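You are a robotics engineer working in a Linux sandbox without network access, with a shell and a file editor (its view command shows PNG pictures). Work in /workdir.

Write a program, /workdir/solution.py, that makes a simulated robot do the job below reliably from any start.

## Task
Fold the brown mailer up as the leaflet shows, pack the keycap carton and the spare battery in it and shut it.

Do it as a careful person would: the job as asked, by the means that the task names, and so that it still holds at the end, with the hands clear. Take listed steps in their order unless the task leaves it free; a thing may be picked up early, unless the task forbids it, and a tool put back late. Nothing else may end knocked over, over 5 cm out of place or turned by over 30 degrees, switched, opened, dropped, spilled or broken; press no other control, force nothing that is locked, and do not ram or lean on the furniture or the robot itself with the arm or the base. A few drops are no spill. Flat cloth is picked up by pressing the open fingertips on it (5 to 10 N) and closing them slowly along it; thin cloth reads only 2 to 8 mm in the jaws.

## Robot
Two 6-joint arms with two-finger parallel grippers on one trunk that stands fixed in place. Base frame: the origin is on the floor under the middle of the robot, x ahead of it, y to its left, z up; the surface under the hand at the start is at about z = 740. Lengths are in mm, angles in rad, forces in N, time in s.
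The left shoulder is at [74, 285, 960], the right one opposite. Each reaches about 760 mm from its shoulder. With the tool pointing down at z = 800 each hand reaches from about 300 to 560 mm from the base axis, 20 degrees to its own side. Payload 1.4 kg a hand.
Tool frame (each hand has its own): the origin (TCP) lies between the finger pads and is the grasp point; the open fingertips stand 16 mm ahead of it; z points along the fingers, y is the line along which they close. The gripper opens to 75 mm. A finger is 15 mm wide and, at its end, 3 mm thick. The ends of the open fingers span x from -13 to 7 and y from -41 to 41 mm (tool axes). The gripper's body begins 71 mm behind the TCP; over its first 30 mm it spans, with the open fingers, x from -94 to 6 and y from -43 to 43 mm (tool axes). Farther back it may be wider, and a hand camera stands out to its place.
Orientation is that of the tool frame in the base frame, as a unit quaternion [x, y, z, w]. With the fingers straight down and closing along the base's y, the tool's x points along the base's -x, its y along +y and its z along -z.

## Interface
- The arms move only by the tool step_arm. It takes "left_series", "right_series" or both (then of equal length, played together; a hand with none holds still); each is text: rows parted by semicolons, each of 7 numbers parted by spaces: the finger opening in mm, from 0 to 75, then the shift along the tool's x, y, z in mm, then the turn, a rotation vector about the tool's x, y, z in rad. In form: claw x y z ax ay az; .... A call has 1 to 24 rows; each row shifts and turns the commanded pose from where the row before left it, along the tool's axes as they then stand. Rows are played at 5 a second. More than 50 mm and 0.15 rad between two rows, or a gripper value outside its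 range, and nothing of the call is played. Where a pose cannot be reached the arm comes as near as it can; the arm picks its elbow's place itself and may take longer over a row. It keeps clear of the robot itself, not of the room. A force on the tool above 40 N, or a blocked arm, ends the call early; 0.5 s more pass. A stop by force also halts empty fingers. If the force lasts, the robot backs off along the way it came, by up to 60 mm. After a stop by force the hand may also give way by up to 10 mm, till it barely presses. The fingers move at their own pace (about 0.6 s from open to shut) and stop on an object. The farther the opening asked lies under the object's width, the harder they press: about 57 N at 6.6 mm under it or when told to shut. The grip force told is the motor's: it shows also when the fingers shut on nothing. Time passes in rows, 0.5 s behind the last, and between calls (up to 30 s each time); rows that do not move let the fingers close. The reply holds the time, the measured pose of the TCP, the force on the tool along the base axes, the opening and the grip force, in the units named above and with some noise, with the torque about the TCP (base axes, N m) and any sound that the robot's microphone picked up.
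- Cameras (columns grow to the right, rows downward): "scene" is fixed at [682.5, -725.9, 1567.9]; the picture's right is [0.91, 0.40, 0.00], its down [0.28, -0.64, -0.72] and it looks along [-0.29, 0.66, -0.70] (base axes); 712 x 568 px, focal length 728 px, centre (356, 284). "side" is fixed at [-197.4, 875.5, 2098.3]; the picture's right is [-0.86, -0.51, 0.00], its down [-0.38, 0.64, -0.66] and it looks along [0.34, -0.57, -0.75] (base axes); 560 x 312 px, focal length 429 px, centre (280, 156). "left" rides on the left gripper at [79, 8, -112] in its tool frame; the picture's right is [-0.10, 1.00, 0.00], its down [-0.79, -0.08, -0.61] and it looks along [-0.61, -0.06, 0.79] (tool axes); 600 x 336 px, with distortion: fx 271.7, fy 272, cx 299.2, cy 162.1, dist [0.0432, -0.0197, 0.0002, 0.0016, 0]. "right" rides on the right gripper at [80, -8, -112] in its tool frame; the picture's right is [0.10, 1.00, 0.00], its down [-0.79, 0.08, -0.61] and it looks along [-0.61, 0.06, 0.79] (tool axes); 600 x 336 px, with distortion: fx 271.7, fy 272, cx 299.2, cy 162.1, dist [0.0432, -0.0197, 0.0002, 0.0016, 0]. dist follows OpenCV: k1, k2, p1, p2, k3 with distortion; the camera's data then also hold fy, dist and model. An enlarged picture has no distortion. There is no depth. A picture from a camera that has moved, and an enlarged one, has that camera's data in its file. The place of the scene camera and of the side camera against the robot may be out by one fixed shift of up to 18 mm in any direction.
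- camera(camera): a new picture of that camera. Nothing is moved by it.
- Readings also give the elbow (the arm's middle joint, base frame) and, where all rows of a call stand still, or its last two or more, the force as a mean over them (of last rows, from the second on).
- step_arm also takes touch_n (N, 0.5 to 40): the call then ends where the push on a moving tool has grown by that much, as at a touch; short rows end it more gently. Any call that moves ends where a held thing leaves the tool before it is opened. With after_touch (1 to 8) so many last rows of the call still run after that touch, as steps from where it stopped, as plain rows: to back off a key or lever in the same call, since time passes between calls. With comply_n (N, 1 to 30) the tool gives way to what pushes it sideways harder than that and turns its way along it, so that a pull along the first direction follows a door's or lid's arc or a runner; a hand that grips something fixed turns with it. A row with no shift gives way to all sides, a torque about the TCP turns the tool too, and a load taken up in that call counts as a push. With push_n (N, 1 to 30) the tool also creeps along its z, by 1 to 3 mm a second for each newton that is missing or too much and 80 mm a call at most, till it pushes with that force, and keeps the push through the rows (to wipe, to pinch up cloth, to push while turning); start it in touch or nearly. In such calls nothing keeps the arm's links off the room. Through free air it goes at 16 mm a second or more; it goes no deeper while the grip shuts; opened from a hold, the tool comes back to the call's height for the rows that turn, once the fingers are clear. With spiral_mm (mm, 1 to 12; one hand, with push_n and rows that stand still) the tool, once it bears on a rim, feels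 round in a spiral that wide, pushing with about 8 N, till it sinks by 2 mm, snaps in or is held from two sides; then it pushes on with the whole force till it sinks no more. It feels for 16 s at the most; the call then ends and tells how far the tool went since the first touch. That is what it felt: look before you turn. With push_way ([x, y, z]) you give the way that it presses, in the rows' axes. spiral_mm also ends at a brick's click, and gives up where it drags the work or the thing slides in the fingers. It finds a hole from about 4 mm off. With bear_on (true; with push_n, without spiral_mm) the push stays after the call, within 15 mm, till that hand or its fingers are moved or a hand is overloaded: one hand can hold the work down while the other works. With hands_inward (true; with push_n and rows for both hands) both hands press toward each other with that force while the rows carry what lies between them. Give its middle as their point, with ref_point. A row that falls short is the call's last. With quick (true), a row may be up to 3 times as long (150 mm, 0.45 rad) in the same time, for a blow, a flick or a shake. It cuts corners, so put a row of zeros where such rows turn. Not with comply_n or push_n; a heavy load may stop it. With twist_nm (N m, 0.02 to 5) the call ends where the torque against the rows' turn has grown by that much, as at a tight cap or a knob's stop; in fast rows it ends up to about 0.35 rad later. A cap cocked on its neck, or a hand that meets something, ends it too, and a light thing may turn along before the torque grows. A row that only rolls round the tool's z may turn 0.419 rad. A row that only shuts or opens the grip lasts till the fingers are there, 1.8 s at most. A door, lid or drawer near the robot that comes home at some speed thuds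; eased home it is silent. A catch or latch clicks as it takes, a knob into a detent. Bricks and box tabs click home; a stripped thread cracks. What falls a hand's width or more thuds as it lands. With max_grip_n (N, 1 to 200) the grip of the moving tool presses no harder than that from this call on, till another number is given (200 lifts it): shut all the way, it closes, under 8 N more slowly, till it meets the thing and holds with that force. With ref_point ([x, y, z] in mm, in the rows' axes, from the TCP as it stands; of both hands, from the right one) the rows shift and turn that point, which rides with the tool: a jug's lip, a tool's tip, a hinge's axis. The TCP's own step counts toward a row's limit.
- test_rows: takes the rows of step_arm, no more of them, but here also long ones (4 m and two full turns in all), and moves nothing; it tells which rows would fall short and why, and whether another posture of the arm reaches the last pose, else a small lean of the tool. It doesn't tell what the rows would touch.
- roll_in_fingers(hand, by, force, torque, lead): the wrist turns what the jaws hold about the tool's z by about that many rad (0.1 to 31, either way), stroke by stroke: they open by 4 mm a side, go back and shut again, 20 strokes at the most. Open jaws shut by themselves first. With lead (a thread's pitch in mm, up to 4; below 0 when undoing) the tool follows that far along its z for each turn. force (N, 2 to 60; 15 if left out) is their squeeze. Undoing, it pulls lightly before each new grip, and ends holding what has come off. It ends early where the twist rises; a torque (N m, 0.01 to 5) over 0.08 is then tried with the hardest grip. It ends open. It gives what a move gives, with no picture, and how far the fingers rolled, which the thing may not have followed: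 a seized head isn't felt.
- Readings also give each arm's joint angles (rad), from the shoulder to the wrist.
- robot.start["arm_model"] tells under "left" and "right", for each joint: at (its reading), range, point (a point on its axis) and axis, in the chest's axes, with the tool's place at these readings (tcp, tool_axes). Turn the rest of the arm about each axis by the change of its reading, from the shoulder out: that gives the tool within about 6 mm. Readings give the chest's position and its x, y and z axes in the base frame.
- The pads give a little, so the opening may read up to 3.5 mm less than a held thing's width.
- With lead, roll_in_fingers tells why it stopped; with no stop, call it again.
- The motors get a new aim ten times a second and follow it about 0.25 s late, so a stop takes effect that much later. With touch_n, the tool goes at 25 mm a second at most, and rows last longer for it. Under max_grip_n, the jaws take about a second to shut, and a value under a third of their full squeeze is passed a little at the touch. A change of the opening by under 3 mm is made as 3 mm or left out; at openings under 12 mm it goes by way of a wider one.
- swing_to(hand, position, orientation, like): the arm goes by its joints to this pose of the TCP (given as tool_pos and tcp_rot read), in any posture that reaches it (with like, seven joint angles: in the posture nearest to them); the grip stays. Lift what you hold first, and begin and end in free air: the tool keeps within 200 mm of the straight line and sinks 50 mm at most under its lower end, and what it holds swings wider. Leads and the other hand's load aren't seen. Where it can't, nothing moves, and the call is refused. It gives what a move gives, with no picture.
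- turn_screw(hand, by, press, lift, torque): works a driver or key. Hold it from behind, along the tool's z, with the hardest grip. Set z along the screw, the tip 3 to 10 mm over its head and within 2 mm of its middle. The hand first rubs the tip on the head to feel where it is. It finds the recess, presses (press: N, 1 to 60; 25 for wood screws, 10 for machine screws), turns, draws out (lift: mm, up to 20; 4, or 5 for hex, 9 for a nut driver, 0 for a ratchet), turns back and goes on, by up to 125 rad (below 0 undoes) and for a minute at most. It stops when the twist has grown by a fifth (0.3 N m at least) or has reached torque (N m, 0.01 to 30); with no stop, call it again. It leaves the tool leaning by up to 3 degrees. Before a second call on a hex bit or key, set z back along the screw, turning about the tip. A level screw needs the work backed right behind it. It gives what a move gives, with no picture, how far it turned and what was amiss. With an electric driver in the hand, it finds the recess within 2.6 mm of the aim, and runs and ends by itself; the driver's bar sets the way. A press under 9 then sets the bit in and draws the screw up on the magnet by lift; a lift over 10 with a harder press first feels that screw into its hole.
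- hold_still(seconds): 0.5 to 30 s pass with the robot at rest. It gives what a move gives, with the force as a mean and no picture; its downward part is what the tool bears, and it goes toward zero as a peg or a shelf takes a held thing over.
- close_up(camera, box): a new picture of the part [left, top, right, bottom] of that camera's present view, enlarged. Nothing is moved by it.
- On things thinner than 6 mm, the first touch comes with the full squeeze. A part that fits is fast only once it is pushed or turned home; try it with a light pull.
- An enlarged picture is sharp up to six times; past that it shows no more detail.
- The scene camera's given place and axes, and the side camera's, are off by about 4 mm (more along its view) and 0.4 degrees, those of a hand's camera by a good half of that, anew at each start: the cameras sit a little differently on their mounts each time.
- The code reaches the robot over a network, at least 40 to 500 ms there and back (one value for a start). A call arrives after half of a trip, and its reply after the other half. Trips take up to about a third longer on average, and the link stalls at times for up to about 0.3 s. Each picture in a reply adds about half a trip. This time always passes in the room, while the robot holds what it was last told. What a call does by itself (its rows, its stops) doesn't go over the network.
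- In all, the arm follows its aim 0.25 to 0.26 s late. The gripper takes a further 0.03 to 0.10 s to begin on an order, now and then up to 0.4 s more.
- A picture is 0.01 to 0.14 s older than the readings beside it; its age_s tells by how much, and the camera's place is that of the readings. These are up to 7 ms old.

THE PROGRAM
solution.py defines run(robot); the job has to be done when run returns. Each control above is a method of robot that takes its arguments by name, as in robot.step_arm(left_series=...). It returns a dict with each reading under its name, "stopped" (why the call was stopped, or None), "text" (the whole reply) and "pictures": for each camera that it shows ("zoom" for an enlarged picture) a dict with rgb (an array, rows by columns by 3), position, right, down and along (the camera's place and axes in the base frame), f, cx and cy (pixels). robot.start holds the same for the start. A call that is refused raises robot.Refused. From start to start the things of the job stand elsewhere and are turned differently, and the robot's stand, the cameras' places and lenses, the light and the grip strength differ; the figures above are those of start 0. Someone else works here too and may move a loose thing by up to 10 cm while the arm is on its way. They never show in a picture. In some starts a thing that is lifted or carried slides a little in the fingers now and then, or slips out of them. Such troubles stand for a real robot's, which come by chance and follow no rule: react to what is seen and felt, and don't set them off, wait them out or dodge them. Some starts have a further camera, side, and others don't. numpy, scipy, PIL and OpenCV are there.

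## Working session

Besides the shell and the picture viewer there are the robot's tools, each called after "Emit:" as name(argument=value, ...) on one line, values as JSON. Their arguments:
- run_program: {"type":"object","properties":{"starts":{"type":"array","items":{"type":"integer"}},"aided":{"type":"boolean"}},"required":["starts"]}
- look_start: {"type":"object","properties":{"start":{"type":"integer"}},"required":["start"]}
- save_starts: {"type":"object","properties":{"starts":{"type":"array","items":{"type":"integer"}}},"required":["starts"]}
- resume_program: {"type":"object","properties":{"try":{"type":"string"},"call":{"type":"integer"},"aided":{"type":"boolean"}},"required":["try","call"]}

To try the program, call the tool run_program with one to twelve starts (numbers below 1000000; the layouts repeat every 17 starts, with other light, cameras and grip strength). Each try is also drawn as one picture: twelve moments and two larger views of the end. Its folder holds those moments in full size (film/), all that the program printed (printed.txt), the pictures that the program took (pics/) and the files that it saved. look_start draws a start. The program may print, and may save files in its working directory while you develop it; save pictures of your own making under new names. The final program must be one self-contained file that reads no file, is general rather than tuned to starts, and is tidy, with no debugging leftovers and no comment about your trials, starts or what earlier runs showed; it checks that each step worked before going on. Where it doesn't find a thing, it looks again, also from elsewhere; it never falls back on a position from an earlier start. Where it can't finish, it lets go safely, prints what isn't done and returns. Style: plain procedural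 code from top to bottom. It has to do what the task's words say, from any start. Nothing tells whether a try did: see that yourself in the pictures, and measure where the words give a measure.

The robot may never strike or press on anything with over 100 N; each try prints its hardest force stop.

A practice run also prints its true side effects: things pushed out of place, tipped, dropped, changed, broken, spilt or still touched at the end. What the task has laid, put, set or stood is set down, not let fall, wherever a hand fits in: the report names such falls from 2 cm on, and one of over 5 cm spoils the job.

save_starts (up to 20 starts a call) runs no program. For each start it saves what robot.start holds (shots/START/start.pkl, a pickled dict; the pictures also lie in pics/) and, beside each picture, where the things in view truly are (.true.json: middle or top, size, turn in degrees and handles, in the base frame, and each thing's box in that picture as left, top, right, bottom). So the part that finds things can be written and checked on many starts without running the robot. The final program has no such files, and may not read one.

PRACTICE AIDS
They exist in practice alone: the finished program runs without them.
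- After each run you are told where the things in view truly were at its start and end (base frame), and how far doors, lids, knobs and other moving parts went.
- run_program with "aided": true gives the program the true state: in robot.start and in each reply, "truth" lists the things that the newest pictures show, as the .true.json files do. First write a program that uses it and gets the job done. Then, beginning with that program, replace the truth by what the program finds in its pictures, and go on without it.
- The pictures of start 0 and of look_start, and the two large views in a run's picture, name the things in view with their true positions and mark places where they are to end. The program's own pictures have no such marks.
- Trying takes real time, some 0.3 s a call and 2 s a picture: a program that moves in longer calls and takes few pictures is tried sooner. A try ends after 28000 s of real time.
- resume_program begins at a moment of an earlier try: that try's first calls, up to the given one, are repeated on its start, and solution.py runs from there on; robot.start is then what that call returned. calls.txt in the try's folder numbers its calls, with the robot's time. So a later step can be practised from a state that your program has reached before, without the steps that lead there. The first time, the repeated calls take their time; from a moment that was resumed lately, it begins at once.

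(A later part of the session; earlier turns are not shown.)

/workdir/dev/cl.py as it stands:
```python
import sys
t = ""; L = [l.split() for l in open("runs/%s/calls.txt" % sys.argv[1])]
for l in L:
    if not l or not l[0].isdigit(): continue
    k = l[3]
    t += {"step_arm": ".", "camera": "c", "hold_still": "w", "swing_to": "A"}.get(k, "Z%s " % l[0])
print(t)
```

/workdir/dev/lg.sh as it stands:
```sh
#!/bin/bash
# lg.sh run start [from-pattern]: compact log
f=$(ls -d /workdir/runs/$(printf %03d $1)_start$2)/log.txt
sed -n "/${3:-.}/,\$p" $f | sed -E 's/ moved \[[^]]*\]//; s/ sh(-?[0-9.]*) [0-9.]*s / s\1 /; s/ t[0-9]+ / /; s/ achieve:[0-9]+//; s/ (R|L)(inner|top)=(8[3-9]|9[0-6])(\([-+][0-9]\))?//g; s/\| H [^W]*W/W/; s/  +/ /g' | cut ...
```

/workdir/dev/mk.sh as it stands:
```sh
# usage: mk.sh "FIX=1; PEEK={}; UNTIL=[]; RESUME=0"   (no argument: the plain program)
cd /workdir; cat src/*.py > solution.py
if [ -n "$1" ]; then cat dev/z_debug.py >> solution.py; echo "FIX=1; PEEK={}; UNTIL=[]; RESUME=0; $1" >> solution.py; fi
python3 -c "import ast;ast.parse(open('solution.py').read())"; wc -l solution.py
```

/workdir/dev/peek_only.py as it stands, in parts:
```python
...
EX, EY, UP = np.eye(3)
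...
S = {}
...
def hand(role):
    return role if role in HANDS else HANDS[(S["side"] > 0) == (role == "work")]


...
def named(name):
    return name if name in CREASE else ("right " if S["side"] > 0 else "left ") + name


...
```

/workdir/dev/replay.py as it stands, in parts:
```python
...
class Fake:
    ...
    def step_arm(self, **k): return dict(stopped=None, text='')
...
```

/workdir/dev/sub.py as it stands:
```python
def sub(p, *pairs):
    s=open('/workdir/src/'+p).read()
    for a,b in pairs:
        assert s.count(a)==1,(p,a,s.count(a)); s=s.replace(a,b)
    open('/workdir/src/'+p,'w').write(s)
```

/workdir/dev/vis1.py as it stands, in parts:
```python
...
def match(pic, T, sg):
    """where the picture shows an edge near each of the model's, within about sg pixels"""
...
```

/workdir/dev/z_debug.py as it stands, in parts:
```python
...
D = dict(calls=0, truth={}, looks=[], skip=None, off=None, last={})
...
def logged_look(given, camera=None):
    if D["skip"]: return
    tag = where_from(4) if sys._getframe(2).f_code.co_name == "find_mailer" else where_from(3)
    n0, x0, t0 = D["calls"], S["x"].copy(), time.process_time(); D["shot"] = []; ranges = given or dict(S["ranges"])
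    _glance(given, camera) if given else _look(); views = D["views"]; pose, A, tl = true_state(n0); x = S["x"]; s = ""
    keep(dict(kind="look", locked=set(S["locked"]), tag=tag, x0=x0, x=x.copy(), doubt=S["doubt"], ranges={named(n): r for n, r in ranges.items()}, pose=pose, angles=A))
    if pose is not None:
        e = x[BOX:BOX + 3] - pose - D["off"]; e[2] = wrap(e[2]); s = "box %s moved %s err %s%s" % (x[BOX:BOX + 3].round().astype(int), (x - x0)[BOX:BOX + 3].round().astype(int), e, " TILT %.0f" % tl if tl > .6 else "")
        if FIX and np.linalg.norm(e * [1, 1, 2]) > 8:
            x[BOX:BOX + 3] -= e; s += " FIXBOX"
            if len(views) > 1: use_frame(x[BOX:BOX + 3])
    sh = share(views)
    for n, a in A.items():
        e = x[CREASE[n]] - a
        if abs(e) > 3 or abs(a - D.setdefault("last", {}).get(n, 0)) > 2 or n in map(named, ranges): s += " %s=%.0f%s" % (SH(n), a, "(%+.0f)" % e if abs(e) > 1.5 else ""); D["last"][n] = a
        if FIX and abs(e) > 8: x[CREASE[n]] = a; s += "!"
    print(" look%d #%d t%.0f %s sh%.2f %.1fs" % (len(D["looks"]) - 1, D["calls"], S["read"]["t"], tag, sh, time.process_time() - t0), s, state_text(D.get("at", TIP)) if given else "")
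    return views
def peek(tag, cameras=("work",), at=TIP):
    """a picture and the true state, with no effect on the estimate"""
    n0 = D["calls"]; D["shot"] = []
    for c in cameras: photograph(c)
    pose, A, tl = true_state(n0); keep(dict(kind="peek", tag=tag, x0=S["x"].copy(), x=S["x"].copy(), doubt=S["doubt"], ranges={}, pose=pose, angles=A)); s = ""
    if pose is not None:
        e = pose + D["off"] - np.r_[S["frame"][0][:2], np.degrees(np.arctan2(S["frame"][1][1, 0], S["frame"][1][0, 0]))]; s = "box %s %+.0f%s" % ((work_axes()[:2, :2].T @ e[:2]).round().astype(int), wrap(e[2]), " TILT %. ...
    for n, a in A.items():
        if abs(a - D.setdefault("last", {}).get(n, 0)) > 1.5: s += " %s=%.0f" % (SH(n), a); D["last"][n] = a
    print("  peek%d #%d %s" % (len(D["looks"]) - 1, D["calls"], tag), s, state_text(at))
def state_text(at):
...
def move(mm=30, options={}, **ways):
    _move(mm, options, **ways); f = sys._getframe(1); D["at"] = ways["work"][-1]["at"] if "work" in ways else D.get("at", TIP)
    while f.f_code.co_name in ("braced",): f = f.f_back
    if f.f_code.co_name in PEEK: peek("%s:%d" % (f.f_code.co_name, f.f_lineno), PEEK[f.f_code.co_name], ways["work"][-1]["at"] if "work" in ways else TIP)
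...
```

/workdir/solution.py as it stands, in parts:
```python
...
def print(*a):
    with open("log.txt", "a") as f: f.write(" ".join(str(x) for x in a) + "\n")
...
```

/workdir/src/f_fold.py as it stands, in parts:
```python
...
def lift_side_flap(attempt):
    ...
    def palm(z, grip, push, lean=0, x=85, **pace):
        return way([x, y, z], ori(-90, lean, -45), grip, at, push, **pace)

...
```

```bash
cd /workdir && sed -n '/^def lift_side_flap/,$p' src/f_fold.py; grep -h "out of reach" runs/112_start1*/log.txt | cut -c1-230
```

```text
def lift_side_flap(attempt):
    flap = dict(crease=np.array([88.3, -8, 0]), out=EX, along=-EY, reach=127)
    move(work=[edge_way(flap, 0, 0, 0, 0, -9, beyond=10, z=45)])
    catch_edge(flap, 5.5, attempt)
    move(work=[edge_way(flap, 4, 4.2, 0.8, deep=5, back=9, rows=3), edge_way(flap, 14, 2.8, 1.4, deep=5, back=15, rows=4),
               edge_way(flap, 30, 2.2, 1.5, deep=7, back=18, rows=5), edge_way(flap, 55, 1.2, 1.5, 26, 0, 10, back=15, rows=6)])
    expect({"outer": 47, "top": 11, "inner": 10})
    glance({"outer": (0, 66)})
    if angle("outer") < 25:
        raise Trouble("the side flap's edge slipped off the finger")
    move(hold=[brace(EX)], work=[edge_way(flap, 85, 0, 1.5, 26, 0, 14, -3, back=12, rows=6)])
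    move(15, work=[edge_way(flap, 65, 0, 0, 26, 0, 14, -1, back=12), edge_way(flap, 50, 0, 0, 26, 0, 0, 23, back=12)])
    expect({"outer": 37, "top": 2, "inner": 1})


def side_finger(which, x, z, lean, grip=0, push=ZERO):
    """One fingertip of the hand that reaches over the side wall from the front: the inner (-1) or the outer one (1)."""
    R = ori(-90, lean, -25)
    return way([x, 4, z], R, grip, fingertip(R, which * EX, grip / 2), push, on_pad=True)


def roll_side_wall():
    """The fingers push the side flap upright; then, opening, they roll its end over and down."""
    def outside(angle, r, lean, push=0, grip=0):
        radial, across = swung(EX, angle)
        return side_finger(1 if grip else -1, *([88.3, 0, 1.5] + r * radial - 3 * across)[::2], lean, grip, push * across)

    def rolled(angle, lean, grip, push_x, push_z):
        radial, across = swung(EX, 90 + angle)
        point = [88.3 - 6.8 * angle / 150, 0, 62.5] + 45 * radial - 2 * across
        return side_finger(-1, *point[::2], lean, grip, np.array([push_x, 0, push_z]))

    now, bent = angle("outer"), angle("top") > 30
    suspect({"outer": (0, 96), "top": (45, 90), "inner": (45, 108)})
    if bent:
        move(work=[side_finger(1, 200, 110, 35, 75), side_finger(1, 180, 35, 35, 75), outside(max(now - 15, 14), 60, 35, 0, 75)])
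        move(10, work=[outside(max(now, 30), 50, 35, 2, 75), outside(max(now, 70), 46, 35, 3, 75),
                       outside(90, 46, 35, 3.5, 75), outside(90, 44, 20, 3, 68)])
    else:
        move(work=[way([215, 0, 130], ori(-90, 25, -25), 0), outside(now - 22, 135, 28), outside(now - 14, 105, 28)])
        move(12, work=[outside(now, 105, 28, 1), outside(70, 105, 25, 1.6), outside(90, 106, 22, 2)])
        move(10, work=[rolled(20, 18, 12, -3.3, -1.2), rolled(45, 14, 45, -2.5, -2.5),
                       rolled(65, 12, 64, -1.5, -3.2), rolled(90, 12, 62, 0, -3.5)])
    move(8, work=[rolled(105, 11, 56, -1, -3.4), rolled(120, 10, 50, -1.5, -3),
                  rolled(135, 9, 42, -2, -2.5), rolled(150, 8, 32, -2.5, -2)])


def lock_side_wall():
    """The fingers pinch the rolled wall together and the palm presses it down, so that its tabs click into the floor."""
    def palm(z, grip, push, lean=0, x=85, **pace):
        return way([x, y, z], ori(-90, lean, -45), grip, at, push, **pace)

    at, y = np.array([6, 0, -58]), -22
    move(5, work=[palm(69, 29, [-2, 1.5, -1], x=77), palm(69, 29, [-2, 1.5, -1], x=77, rows=2)])
    y = where("work", at)[1]
    move(work=[palm(67, 0, ZERO, rows=4), palm(67, 0, ZERO, rows=5)])
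    move(options=dict(max_grip_n=8), work=[palm(65, 0, -6 * UP, rows=4)])
    for newtons in (15, 20, 25, 30):
        if S["clicks"] < 2:
            move(work=[palm(64, 0, -newtons * UP, rows=5), palm(64, 0, -newtons * UP, rows=2)])
    move(options=dict(max_grip_n=200), work=[palm(64, 22, -21 * UP, -2, rows=4), palm(64, 22, -21 * UP, -2, rows=2)])
    move(hold=[brace(ZERO, 6)], work=[palm(66, 22, ZERO, rows=6), palm(70, 32, ZERO, rows=2), way([85, 0, 90], ori(-90, 0, -25))])


SIDE_WALL = ("front ear", "back ear", "outer", "top", "inner")


def build_side(attempt):
    suspect({"lid": LID_BACK, "outer": (0, 60)})
    move(hold=hold_down(np.array([-28, 0, 2]), ori(180, -32, -3)), work=[way([180, -10, 130], ori(0, 25, -8))])
    if angle("outer") < 20 and angle("top") < 30:
        straighten_walls()
        lift_side_flap(attempt)
    roll_side_wall()
    try:
        lock_side_wall()
    finally:
        if S["clicks"] >= 2:
            S["locked"] |= {named(name) for name in SIDE_WALL}
            expect(dict.fromkeys(SIDE_WALL + ("front", "back"), 90))
    move(hold=let_go(), work=[way([140, -10, 120], ori(-45, 20, -15), 0)])


   #229 right hand out of reach, approached as far as the arm can: row 1 (row 1: the arm would meet the robot's body; short by 30.0 mm and 0.087 rad)
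lock the side wall: out of reach
   #230 right hand out of reach, approached as far as the arm can: row 2 (row 2: the arm would meet the robot's body; short by 29.0 mm and 0.087 rad)
   #232 right hand out of reach, approached as far as the arm can: row 4 (row 4: the arm would meet the robot's body; short by 20.0 mm and 0.017 rad)
   #233 right hand out of reach, approached as far as the arm can: row 1 (row 1: the arm would meet the robot's body; short by 20.0 mm and 0.105 rad)
Stopped: out of reach. Not done: the side walls, packing, shutting the lid.
   #235 right hand out of reach, approached as far as the arm can: row 4 (row 4: the arm would meet the robot's body; short by 21.0 mm and 0.017 rad)
   #176 right hand out of reach, approached as far as the arm can: row 1 (row 1: the arm would meet the robot's body; short by 4.0 mm and 0.017 rad)
lock the side wall: out of reach
   #230 right hand out of reach, approached as far as the arm can: row 2 (row 2: the arm would meet the robot's body; short by 4.0 mm and 0.017 rad)
lock the side wall: out of reach
   #219 right hand out of reach, approached as far as the arm can: row 4 (row 4: the arm would meet the robot's body; short by 5.0 mm and 0.017 rad)
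lock the side wall: out of reach
```

```bash
cd /workdir && W=210 dev/lg.sh 112 114 "side wall R"; W=210 dev/lg.sh 112 122 "side wall R" | head -24
```

```text
== achieve lock the side wall R #201 t374
 look17 #215 lift_side_flap:1242 s0.48 box [377 -1 -90] err [ 0.7 -0.8 -0.5] front=88(-2) back=84 Router=44 Rtop=12 Rinner=12 F -1 -1 16 / 2 -1 -2 W 159 -10 103 (-0.9 -0.6 1.2) g62 lag -2 -2 -1
 #229 right hand out of reach, approached as far as the arm can: row 1 (row 1: the arm would meet the robot's body; short by 30.0 mm and 0.087 rad)
lock the side wall: out of reach
 #230 right hand out of reach, approached as far as the arm can: row 2 (row 2: the arm would meet the robot's body; short by 29.0 mm and 0.087 rad)
 #230 heard: click, click
 #232 right hand out of reach, approached as far as the arm can: row 4 (row 4: the arm would meet the robot's body; short by 20.0 mm and 0.017 rad)
 #233 right hand out of reach, approached as far as the arm can: row 1 (row 1: the arm would meet the robot's body; short by 20.0 mm and 0.105 rad)
Stopped: out of reach. Not done: the side walls, packing, shutting the lid.
 #235 right hand out of reach, approached as far as the arm can: row 4 (row 4: the arm would meet the robot's body; short by 21.0 mm and 0.017 rad)
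 peek18 #238 end box [0 2] +1 TILT 4 Lfe=78 back=88 Rfe=90 Router=90 Rbe=90 F 0 -0 -2 / -2 1 31 W 91 11 2 (0.0 0.0 0.0) g17 lag 0 0 0
done calls 238 real 652
== achieve lock the side wall R #192 t368
 look17 #206 lift_side_flap:1242 s0.47 box [376 -3 -90] err [ 0. -0.8 0.8] back=84 Rtop=11 Router=46 Rinner=10 front=88(-2) F -3 -1 14 / 2 -1 -2 W 157 -8 103 (-1.0 0.3 0.4) g62 lag -4 -0 -1
 #219 right hand out of reach, approached as far as the arm can: row 4 (row 4: the arm would meet the robot's body; short by 5.0 mm and 0.017 rad)
lock the side wall: out of reach
 #220 heard: click, click
 #221 stopped in row 15 (left hand): the force on the tool passed its limit at 40 N (the readings are from after the stop); the commanded pose is now the measured one
 STOPAT ['fold_side_walls:1794', 'recover:1041', 'back_out:306'] ('l', array([ 1., -1., 1.]), array([ 4., -4., 8.]), 0.0) ('r', array([0., 0., 2.]), array([195., -35., 53.]), 23.4)
 anchored [-5. 3. -3.] [ -3. -2. -10.] -> [ 1. -2. -2.] [-1. 1. -8.]
 look18 #231 s0.42 box [ 381 -112 -88] err [1.2 1.3 0.1] lid=-23 back=88(-42) Router=90(+6) Rfe=89(+5) Lfe=76(+6) 
 look19 #245 s0.38 box [ 383 -113 -87] err [1.8 0.5 1. ] lid=-23 Router=90 Lbe=46(+40) 
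== achieve lock the side wall L #245 t492
 look20 #257 slide_mailer:1011 s0.52 box [378 0 -88] err [-0.4 -0.2 0.9] lid=-23 Lbe=46(+39) 
 look21 #267 lift_side_flap:1242 s0.13 box [378 -1 -88] err [ 0. -0.6 1. ] Lbe=46(+37) Louter=-0 Ltop=11(-4) F -3 -1 17 / 1 1 -2 W 150 -6 108 (-0.1 0.6 -0.8) g62 lag -11 2 4
lock the side wall: the side flap's edge slipped off the finger
 look22 #274 s0.46 box [378 -1 -88] err [-0.2 -0.3 0.9] lid=-23 Lbe=46(+37) Louter=0 Ltop=11(-5) 
 look23 #284 lift_side_flap:1242 s0.18 box [378 0 -88] err [-0.3 0.3 0.7] Lbe=47(+36) Louter=-0 Ltop=12(-5) F -3 0 16 / -1 1 -1 W 151 -7 108 (-0.3 0.6 -0.8) g62 lag -10 1 4
lock the side wall: the side flap's edge slipped off the finger
 look24 #291 s0.47 box [378 0 -88] err [-1. -0.7 0.8] lid=-23 Lbe=47(+39) Louter=-0 Ltop=10(-5) 
 look25 #301 lift_side_flap:1242 s0.14 box [378 1 -88] err [-0.9 0. 0.6] Lbe=47(+38) Louter=0 Ltop=13(-6) F -3 1 16 / -0 2 -2 W 152 -6 108 (-0.4 0.8 -1.3) g62 lag -9 2 4
lock the side wall: the side flap's edge slipped off the finger
 look26 #308 s0.47 box [379 0 -88] err [-0.3 -0.5 0.8] lid=-23 Lbe=47(+40) Louter=-0 Ltop=11(-5) 
 look27 #318 lift_side_flap:1242 s0.14 box [379 0 -88] err [-0.1 -0.3 0.6] Lbe=47(+38) Louter=-0 Ltop=14(-6) F -2 0 16 / 1 1 -2 W 150 -6 108 (-0.2 0.4 -0.6) g62 lag -11 2 4
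lock the side wall: the side flap's edge slipped off the finger
 look28 #325 s0.49 box [380 0 -88] err [-0.6 -0.2 0.6] lid=-23 Lbe=47(+40) Louter=-0 Ltop=12(-6) 
```

```bash
cd /workdir && cat > dev/clicks.py <<'EOF'
import sys,re,glob
for d in sorted(glob.glob('/workdir/runs/%03d_*'%int(sys.argv[1]))):
    out=[];base=None
    for l in open(d+'/log.txt'):
        m=re.match(r'== achieve lock the side wall (\w)',l)
        if m: out.append('|'+m[1]); base=None
        if l.startswith('== handle') and out: break
        m=re.match(r' look\d+ #(\d+) t\d+ lift_side_flap.*?err (\[.*?\])',l)
        if m: base=int(m[1]); out.append('lift'+re.sub(' +',' ',m[2]))
        m=re.match(r'   #(\d+) (heard.*|.*out of reach|stopped)',l)
        if m and base: out.append('+%d:%s'%(int(m[1])-base, 'c'*m[2].count('click') or m[2][-7:]))
    print(d.split('_')[-1],' '.join(out))
EOF
python3 dev/clicks.py 112; python3 dev/clicks.py 107; python3 dev/cl.py 112_start114 | tail -c 400; sed -n 216,232p runs/112_start114/calls.txt | tr '\n' ';'; grep -n "def lock_side_wall" -A16 runs/107_start102/solution.py | head -20; sed -n '1,/^def raise_front/p' src/f_fold.py
```

```text
start114 |R lift[ 0.7 -0.8 -0.5] +14:f reach +15:f reach +15:cc +17:f reach +18:f reach +20:f reach
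start115 |R lift[ 0.2 -0.1 -0.4] +11:cc |L lift[-0.1 0.1 0.1] +10:cc +11:stopped
start116 |R lift[-0.1 -1. -0.7] +10:cc |L lift[ 1.3 -0.1 -0.4] +10:cc
start117 
start118 
start119 |R lift[1.1 0.5 0.1] +13:f reach +13:cc |L lift[ 1.8 -1. 0.7] +10:cc
start120 |R lift[ 2.2 0.9 -0.3] +13:f reach +14:cc |L lift[ 2.3 1. -0.7] lift[ 2.3 1.6 -0.7] lift[ 2.7 1.7 -0.7] lift[2.5 1.3 0.2]
start121 |R lift[-0.3 0.9 -0.3] +10:cc |L lift[-0.1 0. 0.4] +6:stopped +11:cc
start122 |R lift[ 0. -0.8 0.8] +13:f reach +14:cc +15:stopped |L lift[ 0. -0.6 1. ] lift[-0.3 0.3 0.7] lift[-0.9 0. 0.6] lift[-0.1 -0.3 0.6]
start123 |R lift[ 0.2 0.7 -0.1] +10:cc |L lift[ 0.6 1. -0. ] +10:cc
start124 |R lift[ 0.4 -1. -0.5] +12:cc |L lift[ 2.1 -1. 0.5] +10:cc
start125 |R lift[-0.6 -1.9 -0.4] +10:cc |L lift[-0.8 -2.3 0.3] +10:cc
start102 |R lift[1. 1. 0.1] +9:cc |L lift[0.7 0.6 0.7] +24:cc
start103 |R lift[1.7 0.6 0.4] +9:cc |L lift[ 3.2 0.6 -0.2] +9:cc
start104 |R lift[0.3 0.3 0.6] +9:cc |L lift[-0.1 0.5 0.7] +9:cc
start105 |R lift[-0.9 -0.1 0.6] +10:cc |L lift[-0.5 -0.6 0. ] +9:cc
start106 |R lift[-1.1 0. -1. ] +10:cc |L lift[ 1.2 -0.1 -0.1] +9:cc
start107 |R lift[ 1. -1.4 -0.1] +10:stopped +47:cc |L lift[ 1.5 -1.5 0.2] +9:cc
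start108 |R lift[ 0. -2. -0.1] +9:cc |L lift[-0. -1.8 0.9] +9:cc
start109 |R lift[ 1.9 0.8 -0.1] +9:cc |L lift[2. 0.2 0.7] +9:cc
start110 |R lift[-0.4 0.2 -0.9] +7:stopped +10:cc |L lift[ 1. -0.1 0.1] +9:cc
start111 |R lift[0.7 0. 0.3] +9:cc |L lift[1.7 0. 0.3] +25:cc
start112 |R lift[ 0.6 -0.2 -0.4] +9:cc |L lift[ 1.7 -0.7 0. ] +9:cc
start113 |R lift[ 0.6 -1.4 -0.9] +9:cc |L lift[ 0.6 -1.4 -0.2] +9:cc
.ccc.cc.cc.ccc.cc.cc.cc.cc.ccZ30 ........ccZ41 .........ccZ53 .......ccZ63 .......ccZ73 ......ccZ82 ........AAccZ95 ......ccZ104 .....ccZ112 .........c..w...ccZ131 .......c...w...ccZ149 ........ccZ160 ......ccZ169 ....w...w....ccZ185 ....w...w....ccZ201 .............c....................ccZ238 
216 413.2 s step_arm;217 415.2 s step_arm;218 417.6 s step_arm;219 420.6 s step_arm;220 423.3 s step_arm;221 426.5 s step_arm;222 428.5 s step_arm;223 430.9 s step_arm;224 432.2 s step_arm;225 434.2 s step_arm;226 436.2 s step_arm;227 438.2 s step_arm;228 440.2 s step_arm;229 441.5 s step_arm;230 443.4 s step_arm;231 446.8 s step_arm;232 449.0 s step_arm;1281:def lock_side_wall():
1282-    """The fingers pinch the rolled wall together and the palm presses it down, so that its tabs click into the floor."""
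1283-    def palm(z, grip, push, lean=0, x=85, **pace):
1284-        return way([x, y, z], ori(-90, lean, -45), grip, at, push, **pace)
1285-
1286-    at, y = np.array([6, 0, -58]), -22
1287-    move(5, work=[palm(69, 29, [-2, 1.5, -1], x=77), palm(69, 29, [-2, 1.5, -1], x=77, rows=2)])
1288-    y = where("work", at)[1]
1289-    move(work=[palm(67, 0, ZERO, rows=4), palm(67, 0, ZERO, rows=5)])
1290-    move(options=dict(max_grip_n=8),
1291-         work=[palm(65, 0, -6 * UP, -2, rows=4), palm(64, 0, -16 * UP, -2, rows=5), palm(64, 0, -16 * UP, -2, rows=4)])
1292-    move(options=dict(max_grip_n=200), work=[palm(64, 22, -16 * UP, -2, rows=3), palm(64, 22, -16 * UP, -2, rows=2)])
1293-    if S["clicks"] < 2:
1294-        move(work=[palm(64, 22, -21 * UP, -5, rows=3), palm(64, 22, -21 * UP, -5, rows=3)])
1295-    move(hold=[brace(ZERO, 6)], work=[palm(66, 22, ZERO, rows=6), palm(70, 32, ZERO, rows=2), way([85, 0, 90], ori(-90, 0, -25))])
1296-
1297-
# ---------------------------------------------------------------- folding

LID_BACK = (-45, 21)


def rest():
    """Both hands go to where they are clear of the mailer and their cameras see it."""
    move(options=dict(max_grip_n=200),
         work=[way([115, -20, 145], ori(-15, 14, -5), 0)], hold=[way([-115, -20, 145], ori(195, -14, -5), 0)])
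    anchor()
    S["trail"] = []


def come_away():
    """The hands go straight up and over to their rest."""
    lift_off()
    go_round(hand("work"), way([150, -20, 160], ori(-15, 14, -5), 0))
    go_round(hand("hold"), way([-150, -20, 160], ori(195, -14, -5), 0))
    rest()


def recover():
    """After a trouble the hands come to rest, if they can by the way that they came."""
    try:
        back_out()
        rest()
    except Trouble:
        come_away()


def hold_down(p, R, above=90):
    """The holding hand's way down onto the point p, on which it then presses."""
    S["hold"] = way(p, R)
    return [way(p + above * UP, R, 0), way(p + 10 * UP, R), way(p, R, mm=5), brace(ZERO)]


def brace(push, rows=4):
    return dict(S["hold"], push=work_axes() @ push - 16 * UP, rows=rows)


def let_go(above=90):
    return [dict(S["hold"], p=S["hold"]["p"] + z * UP) for z in (0, 12, above)]


def panel(name, **angles):
    """The turn and shift of a wall or the lid in the mailer's frame."""
    return folded({**{crease: angle(crease) for crease in ("front", "back", "lid")}, **angles})[name]


def swung(out, angle):
    """Directions along and across a flap that points out when flat and is raised by angle."""
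    c, s = cos_sin(angle)
    return out * c + UP * s, UP * c - out * s


def edge_way(flap, angle, press, lift, rock=24, yaw=4, deep=0, beyond=0, z=0, down=0, grip=62, back=7, **pace):
    """The outer finger's pad against a flap's far edge, pressing toward the crease and lifting."""
    out, along = flap["out"], flap["along"]
    R = turn(cross(out, along), yaw) @ tilt(tilt(frame(-UP, along), along, rock), out, back)
    radial, across = swung(out, angle)
    return way(flap["crease"] + z * UP + radial * (flap["reach"] + beyond), R, grip, fingertip(R, out, grip / 2) + [6.5, 0, -deep],
               across * lift - radial * press - UP * down, on_pad=True, **pace)


def catch_edge(flap, press, attempt):
    """Feels for the table, presses the pad against the flat card's edge and rocks it, so that the edge rides up onto the pad."""
    touch = edge_way(flap, 0, 0, 0, 0, -9, beyond=8, z=-9 - attempt, mm=4)
    move(work=[edge_way(flap, 0, 0, 0, 0, -9, beyond=10, z=10)])
    floats = np.clip(where("work", touch["at"])[2] - 10, -2, 5)
    move(work=[touch])
    z = max(where("work", touch["at"])[2], -4) - floats - 0.5 - 1.5 * attempt
    move(hold=[brace(flap["out"] * press / 2, 6)],
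         work=[edge_way(flap, 0, 0, 0, 0, -9, beyond=6, z=z, down=2, rows=1), edge_way(flap, 0, 3, 0, 0, -9, z=z, down=2, rows=3),
               edge_way(flap, 0, press, 0, 0, -9, z=z, down=2, rows=3)])
    move(work=[edge_way(flap, 0, press, 0, 24, -9, z=z, down=3, rows=8)])
    move(work=[edge_way(flap, 0, press, 0, z=z, down=2, rows=5)])


def raise_front(attempt):
```

```bash
cd /workdir && python3 - <<'EOF'
t=open('dev/z_debug.py').read()
t=t.replace('''    print("  peek%d #%d %s" % (len(D["looks"]) - 1''','''    if "lock_side" in tag: s = "o/t/i " + " ".join("%.1f" % A.get(named(n), 0) for n in ("outer", "top", "inner", "front ear", "back ear", "front", "back")) + " " + s.split("=")[0][:20]
    print("  peek%d #%d %s" % (len(D["looks"]) - 1''')
t=t.replace('''    if pose is not None:
        e = pose + D["off"] - np.r_''','''    if pose is not None and D["off"] is not None:
        e = pose + D["off"] - np.r_''')
open('dev/z_debug.py','w').write(t)
EOF
bash dev/mk.sh 'FIX=0; PEEK=dict(lock_side_wall=("work",)); UNTIL=["side wall L"]; RESUME=112'; grep -h "side wall R" runs/112_start1{14,19,20,22,24}/log.txt
```

```text
1955 solution.py
== achieve lock the side wall R #201 t374
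== achieve lock the side wall R #149 t351
== achieve lock the side wall R #203 t414
== achieve lock the side wall R #192 t368
== achieve lock the side wall R #215 t462
```

Emit:
resume_program(try="112_start119", call=149, aided=true)

```text
start 119: the program ran to its end; ended at 471 s after 50 calls; force stops 1, the hardest at 42 N; side effects: none; picture: runs/114_start119/film.png
truly, at the start (base frame, mm): brown mailer middle [357.0, -96.0, 741.0], turned -88.0 degrees; keycap carton middle [335.0, -398.0, 748.0], turned -5.0 degrees; brown mailer inside top [361.0, -96.0, 743.0], turned -88.0 degrees; spare battery middle [322.0, 237.0, 749.0], turned -27.0 degrees; brown mailer right wall top middle [361.0, -249.0, 741.0], turned to 0.0 degrees (shut 90.0, open 0.0); brown mailer left front ear middle [271.0, 10.0, 741.0], turned to -0.0 degrees (shut 90.0, open 0.0); brown mailer right inner wall middle [362.0, -282.0, 741.0], turned to 0.0 degrees (shut 90.0, open 0.0); brown mailer right outer wall middle [360.0, -215.0, 741.0], turned to -0.0 degrees (shut 90.0, open 0.0); brown mailer left wall top middle [353.0, 56.0, 741.0], turned to 0.0 degrees (shut 90.0, open 0.0); brown mailer left outer wall middle [354.0, 23.0, 741.0], turned to -0.0 degrees (shut 90.0, open 0.0); brown mailer right back ear middle [443.0, -203.0, 741.0], turned to 0.0 degrees (shut 90.0, open 0.0); brown mailer left inner wall middle [352.0, 90.0, 741.0], turned to 0.0 degrees (shut 90.0, open 0.0); brown mailer right front ear middle [277.0, -207.0, 741.0], turned to -0.0 degrees (shut 90.0, open 0.0); brown mailer front wall middle [273.0, -99.0, 741.0], turned to 0.0 degrees (shut 90.0, open 0.0); brown mailer right lid wing middle [527.0, -191.0, 741.0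], turned to 0.0 degrees (shut 90.0, open 0.0); brown mailer left back ear middle [437.0, 15.0, 741.0], turned to 0.0 degrees (shut 90.0, open 0.0)
truly, at the end (base frame, mm): brown mailer middle [367.0, -34.0, 741.0], turned -78.0 degrees; keycap carton middle [335.0, -398.0, 748.0], turned -5.0 degrees; brown mailer inside top [371.0, -34.0, 743.0], turned -78.0 degrees; spare battery middle [366.0, 332.0, 749.0], turned 1.0 degrees; brown mailer left lid wing middle [423.0, 79.0, 851.0], turned to 0.0 degrees (shut 90.0, open 0.0); brown mailer right wall top middle [385.0, -118.0, 803.0], turned to 86.3 degrees (shut 90.0, open 0.0); brown mailer right lid wing middle [464.0, -116.0, 851.0], turned to 1.0 degrees (shut 90.0, open 0.0); brown mailer right front ear middle [354.0, -124.0, 771.0], turned to 89.5 degrees (shut 90.0, open 0.0); brown mailer right inner wall middle [384.0, -114.0, 773.0], turned to 93.0 degrees (shut 90.0, open 0.0); brown mailer right outer wall middle [386.0, -121.0, 772.0], turned to 89.5 degrees (shut 90.0, open 0.0); brown mailer right back ear middle [415.0, -111.0, 771.0], turned to 89.5 degrees (shut 90.0, open 0.0); brown mailer left back ear middle [380.0, 57.0, 771.0], turned to 85.7 degrees (shut 90.0, open 0.0); brown mailer lid middle [443.0, -18.0, 850.0], turned to -22.7 degrees (shut 90.0, open 0.0); brown mailer left front ear middle [319.0, 42.0, 771.0], turned to 89.6 degrees (shut 90.0, open 0.0); brown mailer front wall middle [314.0, -46.0, 772.0], turned to 88.1 degrees (shut 90.0, open 0.0); brown mailer left wall top middle [336.0, 115.0, 742.0], turned to -0.2 degrees (shut 90.0, open 0.0)
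truly, parts that move: brown mailer right wall top turns from 90 (shut) to 0 (open) degrees: 0 at the start, -0.2 to 93.8 on the way, 86.3 at the end; brown mailer left front ear turns from 90 (shut) to 0 (open) degrees: -0 at the start, -27.9 to 162.2 on the way, 89.6 at the end; brown mailer right inner wall turns from 90 (shut) to 0 (open) degrees: 0 at the start, 0 to 111.2 on the way, 93 at the end; brown mailer right outer wall turns from 90 (shut) to 0 (open) degrees: -0 at the start, -0 to 90.3 on the way, 89.5 at the end; brown mailer left wall top turns from 90 (shut) to 0 (open) degrees: 0 at the start, -0.3 to 0 on the way, -0.2 at the end; brown mailer left outer wall turns from 90 (shut) to 0 (open) degrees: -0 at the start, -0 to 0.5 on the way, 0.1 at the end; brown mailer right back ear turns from 90 (shut) to 0 (open) degrees: 0 at the start, -27.6 to 159.4 on the way, 89.5 at the end; brown mailer left inner wall turns from 90 (shut) to 0 (open) degrees: 0 at the start, 0 to 0.4 on the way, 0.1 at the end
```

```bash
cd /workdir && W=200 dev/lg.sh 113 119
```

```text
ls: cannot access '/workdir/runs/113_start119': No such file or directory
sed: can't read /log.txt: No such file or directory
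```

```bash
cd /workdir && W=230 dev/lg.sh 114 119
```

```text
resumed achieve lock the side wall R 149 miss 4.1
== achieve lock the side wall R #149 t352
 look0 #163 lift_side_flap:1242 s0.47 box [376 -2 -91] err [0.7 0.3 0.1] Rinner=11(+3) Rtop=20(-6) Router=41(+2) Rfe=96 Rbe=93 front=88(-2) back=84 Lfe=95 Lbe=95 F -3 0 14 / 3 -2 -2 W 156 -10 102 (-0.6 0.3 1.0) g62 lag -5 -2 -2
 peek1 #171 lock_side_wall:1288 o/t/i 89.2 93.8 68.3 90.3 89.4 87.9 84.9 box [0 0] -0 Rinner F -1 0 19 / 3 -5 4 W 77 -32 64 (-1.4 4.5 0.1) g27 lag 0 -10 -5
 peek2 #173 lock_side_wall:1290 o/t/i 90.0 68.9 111.2 89.5 89.5 87.8 83.7 box [0 0] +1 Rinner F 0 0 18 / -2 3 0 W 83 -33 63 (0.1 0.4 1.9) g8 lag -2 -1 -4
 peek3 #175 lock_side_wall:1291 o/t/i 90.0 69.2 110.8 89.5 89.5 87.8 83.7 box [0 0] +1 F -1 0 19 / -0 1 9 W 82 -32 64 (0.2 1.6 -4.3) g9 lag -3 -1 -1
 peek4 #177 lock_side_wall:1294 o/t/i 89.9 71.3 108.8 89.5 89.5 87.8 83.7 box [0 0] +1 Rinner F -1 0 18 / -1 2 15 W 79 -29 66 (1.0 2.0 -11.3) g9 lag -6 3 2
 peek5 #179 lock_side_wall:1294 o/t/i 89.7 80.2 100.2 89.5 89.5 87.8 83.7 box [0 0] +1 Rinner F 0 0 18 / -1 -0 21 W 80 -30 65 (1.3 2.4 -15.3) g9 lag -5 2 1
 #180 right hand out of reach, approached as far as the arm can: row 5 (row 5: the arm would meet the robot's body; short by 4.0 mm and 0.017 rad)
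 #180 heard: click, click
lock the side wall: out of reach
 #184 stopped in row 2 (right hand): the force on the tool passed its limit at 42 N (the readings are from after the stop); the commanded pose is now the measured one
 STOPAT ['fold_side_walls:1794', 'recover:1041', 'back_out:306'] ('l', array([0., 0., 1.]), array([-6., -5., 8.]), 0.0) ('r', array([-0., -1., 2.]), array([232., -70., 1.]), 61.8)
 anchored [-1. 1. -1.] [-1. -0. -5.] -> [ 4. -3. -1.] [ 1. 1. -3.]
 look6 #194 s0.57 box [370 -34 -78] err [1.1 0.4 0.2] Router=90 lid=-23 Lfe=90 Lbe=86 
Stopped: stopping before achieve lock the side wall L. Not done: the side walls, packing, shutting the lid.
 peek7 #199 end box [-32 -6] +12 F -2 -1 1 / 1 -2 -0 W 112 -16 144 (-0.3 -0.1 -0.0) g8 lag -0 -0 -0
done calls 199 real 179
```

```bash
cd /workdir && python3 - <<'EOF'
exec(open('dev/sub.py').read())
sub('f_fold.py',
('''    move(options=dict(max_grip_n=8), work=[palm(65, 0, -6 * UP, rows=4)])
    for newtons in (15, 20, 25, 30):
        if S["clicks"] < 2:
            move(work=[palm(64, 0, -newtons * UP, rows=5), palm(64, 0, -newtons * UP, rows=2)])
''','''    for pinch, press in PINCHES:
        if S["clicks"] < 2:
            move(options=dict(max_grip_n=pinch), work=[palm(64, 0, -press * UP, rows=4), palm(64, 0, -press * UP, rows=2)])
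'''))
t=open('dev/z_debug.py').read()
t=t.replace('''"front", "back")) + " " + s.split''','''"front", "back")) + " grip %.1f " % S["read"][hand("work") + "_gripper_force"] + s.split''')
open('dev/z_debug.py','w').write(t)
EOF
bash dev/mk.sh 'FIX=0; PEEK=dict(lock_side_wall=("work",)); UNTIL=["side wall L"]; RESUME=112; PINCHES=[(8,6),(5,6),(3,6),(2,6),(2,10),(2,13),(2,16),(2,19),(2,22)]'
```

```text
1954 solution.py
```

Emit:
resume_program(try="112_start119", call=149, aided=true)

```text
start 119: the program ran to its end; ended at 520 s after 89 calls; force stops 0; side effects: none; picture: runs/115_start119/film.png
truly, at the start (base frame, mm): brown mailer middle [357.0, -96.0, 741.0], turned -88.0 degrees; keycap carton middle [335.0, -398.0, 748.0], turned -5.0 degrees; brown mailer inside top [361.0, -96.0, 743.0], turned -88.0 degrees; spare battery middle [322.0, 237.0, 749.0], turned -27.0 degrees; brown mailer right wall top middle [361.0, -249.0, 741.0], turned to 0.0 degrees (shut 90.0, open 0.0); brown mailer left front ear middle [271.0, 10.0, 741.0], turned to -0.0 degrees (shut 90.0, open 0.0); brown mailer right inner wall middle [362.0, -282.0, 741.0], turned to 0.0 degrees (shut 90.0, open 0.0); brown mailer right outer wall middle [360.0, -215.0, 741.0], turned to -0.0 degrees (shut 90.0, open 0.0); brown mailer left wall top middle [353.0, 56.0, 741.0], turned to 0.0 degrees (shut 90.0, open 0.0); brown mailer left outer wall middle [354.0, 23.0, 741.0], turned to -0.0 degrees (shut 90.0, open 0.0); brown mailer right back ear middle [443.0, -203.0, 741.0], turned to 0.0 degrees (shut 90.0, open 0.0); brown mailer left inner wall middle [352.0, 90.0, 741.0], turned to 0.0 degrees (shut 90.0, open 0.0); brown mailer right front ear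 middle [277.0, -207.0, 741.0], turned to -0.0 degrees (shut 90.0, open 0.0); brown mailer front wall middle [273.0, -99.0, 741.0], turned to 0.0 degrees (shut 90.0, open 0.0); brown mailer right lid wing middle [527.0, -191.0, 741.0], turned to 0.0 degrees (shut 90.0, open 0.0); brown mailer left back ear middle [437.0, 15.0, 741.0], turned to 0.0 degrees (shut 90.0, open 0.0)
truly, at the end (base frame, mm): brown mailer middle [374.0, -2.0, 741.0], turned -89.0 degrees; keycap carton middle [335.0, -398.0, 748.0], turned -5.0 degrees; brown mailer inside top [378.0, -2.0, 743.0], turned -89.0 degrees; spare battery middle [366.0, 332.0, 749.0], turned 1.0 degrees; brown mailer right wall top middle [374.0, -88.0, 803.0], turned to 90.4 degrees (shut 90.0, open 0.0); brown mailer left lid wing middle [450.0, 98.0, 851.0], turned to 0.0 degrees (shut 90.0, open 0.0); brown mailer right lid wing middle [452.0, -101.0, 851.0], turned to 0.9 degrees (shut 90.0, open 0.0); brown mailer right outer wall middle [374.0, -91.0, 772.0], turned to 89.5 degrees (shut 90.0, open 0.0); brown mailer right front ear middle [343.0, -88.0, 771.0], turned to 89.5 degrees (shut 90.0, open 0.0); brown mailer right inner wall middle [374.0, -84.0, 772.0], turned to 88.9 degrees (shut 90.0, open 0.0); brown mailer left front ear middle [341.0, 80.0, 771.0], turned to 94.6 degrees (shut 90.0, open 0.0); brown mailer left back ear middle [404.0, 81.0, 771.0], turned to 94.4 degrees (shut 90.0, open 0.0); brown mailer right back ear middle [406.0, -87.0, 771.0], turned to 89.5 degrees (shut 90.0, open 0.0); brown mailer lid middle [451.0, -2.0, 851.0], turned to -21.5 degrees (shut 90.0, open 0.0); brown mailer left outer wall middle [372.0, 117.0, 742.0], turned to 0.1 degrees (shut 90.0, open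 0.0); brown mailer left wall top middle [372.0, 150.0, 742.0], turned to -0.2 degrees (shut 90.0, open 0.0)
truly, parts that move: brown mailer right wall top turns from 90 (shut) to 0 (open) degrees: 0 at the start, -0.2 to 94.6 on the way, 90.4 at the end; brown mailer left front ear turns from 90 (shut) to 0 (open) degrees: -0 at the start, -0 to 94.8 on the way, 94.6 at the end; brown mailer right inner wall turns from 90 (shut) to 0 (open) degrees: 0 at the start, 0 to 111.6 on the way, 88.9 at the end; brown mailer right outer wall turns from 90 (shut) to 0 (open) degrees: -0 at the start, -0 to 90.8 on the way, 89.5 at the end; brown mailer left wall top turns from 90 (shut) to 0 (open) degrees: 0 at the start, -0.2 to 0 on the way, -0.2 at the end; brown mailer left outer wall turns from 90 (shut) to 0 (open) degrees: -0 at the start, -0 to 0.1 on the way, 0.1 at the end; brown mailer right back ear turns from 90 (shut) to 0 (open) degrees: 0 at the start, 0 to 95 on the way, 89.5 at the end; brown mailer left inner wall turns from 90 (shut) to 0 (open) degrees: 0 at the start, 0 to 0.2 on the way, 0.2 at the end
```

```bash
cd /workdir && cat > dev/last.sh <<'EOF'
#!/bin/bash
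# last.sh [from-pattern]: compact log of the newest try
d=$(ls -d /workdir/runs/*_start* | sort | tail -1); b=$(basename $d); echo $b
W=${W:-200} /workdir/dev/lg.sh $((10#${b%%_*})) ${b##*start} "$1"
EOF
chmod +x dev/last.sh; dev/last.sh peek1
```

```text
115_start119
 peek1 #171 lock_side_wall:1288 o/t/i 89.2 94.6 67.1 90.4 89.7 87.9 85.1 grip 1.5 box [ 0 -1] -0 Rinne F -0 0 20 / 2 -3 2 W 76 -30 63 (-1.4 3.8 -0.0) g28 lag -1 -8 -6
 peek2 #173 lock_side_wall:1290 o/t/i 90.0 69.2 110.8 89.5 89.5 86.8 84.2 grip 40.5 box [0 0] +1 Rinner F -0 0 19 / -5 5 -0 W 83 -31 63 (0.4 -1.0 3.8) g8 lag -2 -1 -4
 peek3 #175 lock_side_wall:1293 o/t/i 90.0 69.2 110.9 89.5 89.5 86.8 84.2 grip 40.8 box [0 0] +1 F 0 0 19 / -3 2 10 W 83 -30 64 (0.2 1.2 -2.9) g8 lag -2 0 -0
 peek4 #177 lock_side_wall:1293 o/t/i 90.0 69.2 110.9 89.5 89.5 86.8 84.2 grip 40.9 box [0 0] +1 F -0 0 19 / -1 1 9 W 83 -30 64 (0.3 1.0 -2.6) g8 lag -2 0 -0
 peek5 #179 lock_side_wall:1293 o/t/i 90.0 69.3 110.8 89.5 89.5 86.8 84.2 grip 41.4 box [0 0] +1 F -1 0 19 / -1 0 9 W 83 -30 64 (0.3 1.0 -2.6) g8 lag -2 0 -0
 peek6 #181 lock_side_wall:1293 o/t/i 90.0 69.3 110.8 89.5 89.5 86.8 84.2 grip 40.5 box [0 0] +1 F -1 -0 19 / -2 1 9 W 83 -30 64 (0.2 1.2 -2.9) g8 lag -2 0 -0
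 peek7 #183 lock_side_wall:1293 o/t/i 90.0 69.3 110.8 89.5 89.5 86.8 84.2 grip 40.7 box [0 0] +1 F -0 -1 18 / -2 1 14 W 81 -27 65 (0.9 0.4 -5.3) g8 lag -4 3 1
 peek8 #185 lock_side_wall:1293 o/t/i 90.0 69.4 110.7 89.5 89.5 86.8 84.2 grip 41.0 box [0 0] -0 F -0 -1 19 / -0 1 16 W 80 -27 65 (1.0 1.2 -8.6) g8 lag -5 3 1
 peek9 #187 lock_side_wall:1293 o/t/i 90.0 69.5 110.6 89.5 89.5 86.8 84.2 grip 40.5 box [ 0 -1] -0 F -0 -0 19 / -1 3 19 W 79 -28 65 (1.2 1.9 -11.4) g8 lag -6 2 1
 peek10 #189 lock_side_wall:1293 o/t/i 90.0 69.6 110.5 89.5 89.5 86.8 84.2 grip 40.8 box [ 0 -1] -0 F -0 1 19 / -2 2 24 W 79 -28 65 (1.4 1.9 -13.3) g8 lag -6 2 1
 peek11 #191 lock_side_wall:1293 o/t/i 90.0 69.7 110.4 89.5 89.5 86.8 84.2 grip 40.5 box [ 0 -1] -0 F 0 1 19 / -1 2 25 W 79 -28 66 (1.5 2.7 -16.5) g8 lag -6 2 2
 peek12 #193 lock_side_wall:1294 o/t/i 89.8 69.8 108.6 89.5 89.5 86.8 84.2 grip 0.0 box [ 0 -1] -0 Rinne F -0 1 19 / -0 -0 23 W 74 -26 67 (1.9 2.5 -15.0) g22 lag -11 4 3
 peek13 #195 lock_side_wall:1295 o/t/i 89.8 69.5 108.7 89.5 89.5 86.8 84.2 grip 0.0 box [ 0 -1] -0 F 0 0 20 / -0 -0 -3 W 84 2 89 (0.5 -0.2 1.7) g32 lag -1 2 -1
 lag [ 5. -2. -0.] [ 0. 1. -1.]
 look14 #200 s0.57 box [376 -2 -90] err [0. 0. 0.8] Rinner=109(-48) Rtop=70(+12) Router=90 lid=-21 
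 peek15 #206 lock_side_wall:1288 o/t/i 88.8 71.9 89.9 89.4 89.3 86.5 83.6 grip 1.5 box [0 0] +0 Rinner F -0 2 20 / 1 -1 1 W 76 -28 64 (-1.0 1.9 1.4) g28 lag -1 -6 -5
 peek16 #208 lock_side_wall:1290 o/t/i 90.0 68.5 111.6 89.5 89.5 86.4 83.5 grip 56.8 box [0 0] +0 Rinner F -1 2 20 / -5 4 -0 W 83 -28 63 (0.2 -0.8 2.9) g8 lag -2 -0 -4
 peek17 #210 lock_side_wall:1293 o/t/i 90.0 68.9 111.1 89.5 89.5 86.4 83.5 grip 9.5 box [0 0] +0 F 0 2 18 / -3 2 9 W 82 -27 64 (0.1 1.3 -4.1) g9 lag -3 0 -0
 peek18 #212 lock_side_wall:1293 o/t/i 90.0 69.5 110.5 89.5 89.5 86.4 83.5 grip 5.9 box [0 0] +0 F 1 1 19 / -2 0 9 W 82 -27 64 (0.2 1.2 -3.9) g9 lag -3 1 -0
 peek19 #214 lock_side_wall:1293 o/t/i 89.9 70.1 110.0 89.5 89.5 86.4 83.5 grip 6.5 box [0 0] +0 Rinner F -1 1 20 / -1 1 9 W 82 -27 64 (0.2 1.2 -3.9) g9 lag -3 1 -0
 peek20 #216 lock_side_wall:1293 o/t/i 89.9 70.6 109.5 89.5 89.5 86.4 83.5 grip 6.8 box [0 0] +0 F 0 1 19 / -3 1 8 W 83 -27 64 (0.3 0.8 -3.5) g9 lag -2 1 -0
 peek21 #218 lock_side_wall:1293 o/t/i 89.9 71.9 108.2 89.5 89.5 86.4 83.5 grip 6.6 box [0 0] +0 Rinner F -0 1 19 / -2 2 11 W 80 -25 65 (0.9 0.4 -6.3) g9 lag -5 3 1
 peek22 #220 lock_side_wall:1293 o/t/i 89.8 73.6 106.5 89.5 89.5 86.4 83.5 grip 6.1 box [0 0] +0 Rinner F -0 1 20 / -2 2 14 W 80 -25 65 (1.1 0.4 -8.5) g9 lag -5 3 1
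 peek23 #222 lock_side_wall:1293 o/t/i 89.7 76.1 104.1 89.5 89.5 86.4 83.5 grip 7.1 box [0 0] +0 Rinner F -1 1 20 / -1 2 16 W 79 -24 66 (1.2 1.2 -11.4) g9 lag -6 3 2
 #223 heard: click, click
 peek24 #224 lock_side_wall:1293 o/t/i 89.7 80.5 99.9 89.5 89.5 86.6 86.4 grip 6.2 box [0 0] +0 Rinner F 0 2 18 / -2 1 18 W 80 -25 65 (1.5 0.9 -12.9) g9 lag -5 3 1
 peek25 #226 lock_side_wall:1294 o/t/i 89.5 91.0 88.9 89.5 89.4 88.0 87.8 grip 0.0 box [0 0] +0 Rinner F 1 1 20 / -0 2 20 W 74 -24 65 (1.9 2.1 -15.0) g21 lag -11 4 1
 peek26 #228 lock_side_wall:1295 o/t/i 89.5 90.4 88.9 89.5 89.5 88.0 87.8 grip 0.1 box [0 0] +0 F -1 1 20 / -2 1 -3 W 84 2 89 (0.4 -0.1 1.2) g32 lag -1 2 -1
 look27 #233 s0.63 box [376 -2 -90] err [ 0.1 -0.2 -0.1] Router=90 lid=-22 
Stopped: stopping before achieve lock the side wall L. Not done: the side walls, packing, shutting the lid.
 peek28 #238 end box [0 0] +0 F -1 -2 -0 / 2 -3 -1 W 108 -15 144 (0.2 0.7 -1.5) g8 lag -3 3 0
done calls 238 real 326
```

```bash
cd /workdir && cat > solution.py <<'EOF'
import numpy as np
def run(robot):
    def go(s, **k):
        r = robot.step_arm(right_series=s, **k)
        print(s[:30], r["right_tool_pos"], r["right_grip_width"], r["right_gripper_force"], [l[:150] for l in r["text"].split("\n") if "reach" in l or "played" in l or "command" in l])
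        return r
    rows = lambda n, g, x, y, z: ";".join(["%g %g %g %g 0 0 0" % (g, x, y, z)] * n)
    go(rows(2, 75, 0, 0, 0))
    go(rows(12, 75, -40, 0, 0)); go(rows(2, 75, 0, 0, 0)); go(rows(12, 75, 40, 0, 0)); go(rows(2, 75, 0, 0, 0))
    r = robot.swing_to(hand="right", position=[300, -150, 900], orientation=[0, 1, 0, 0]); print(r["right_tool_pos"])
    go(rows(8, 75, 25, 12, 0)); go(rows(2, 75, 0, 0, 0)); go(rows(8, 75, -25, -12, 0)); go(rows(2, 75, 0, 0, 0))
    for k in range(40):
        r = robot.step_arm(right_series=";".join("%g 0 0 0 0 0 0" % g for g in (60, 45, 30, 30, 30, 30, 30, 30))); a = r["right_grip_width"]
        r = robot.step_arm(right_series=";".join("%g 0 0 0 0 0 0" % g for g in (45, 60, 75, 75, 75, 75, 75, 75))); print(a, r["right_grip_width"], end=" | ")
EOF
```

```text
(no output)
```

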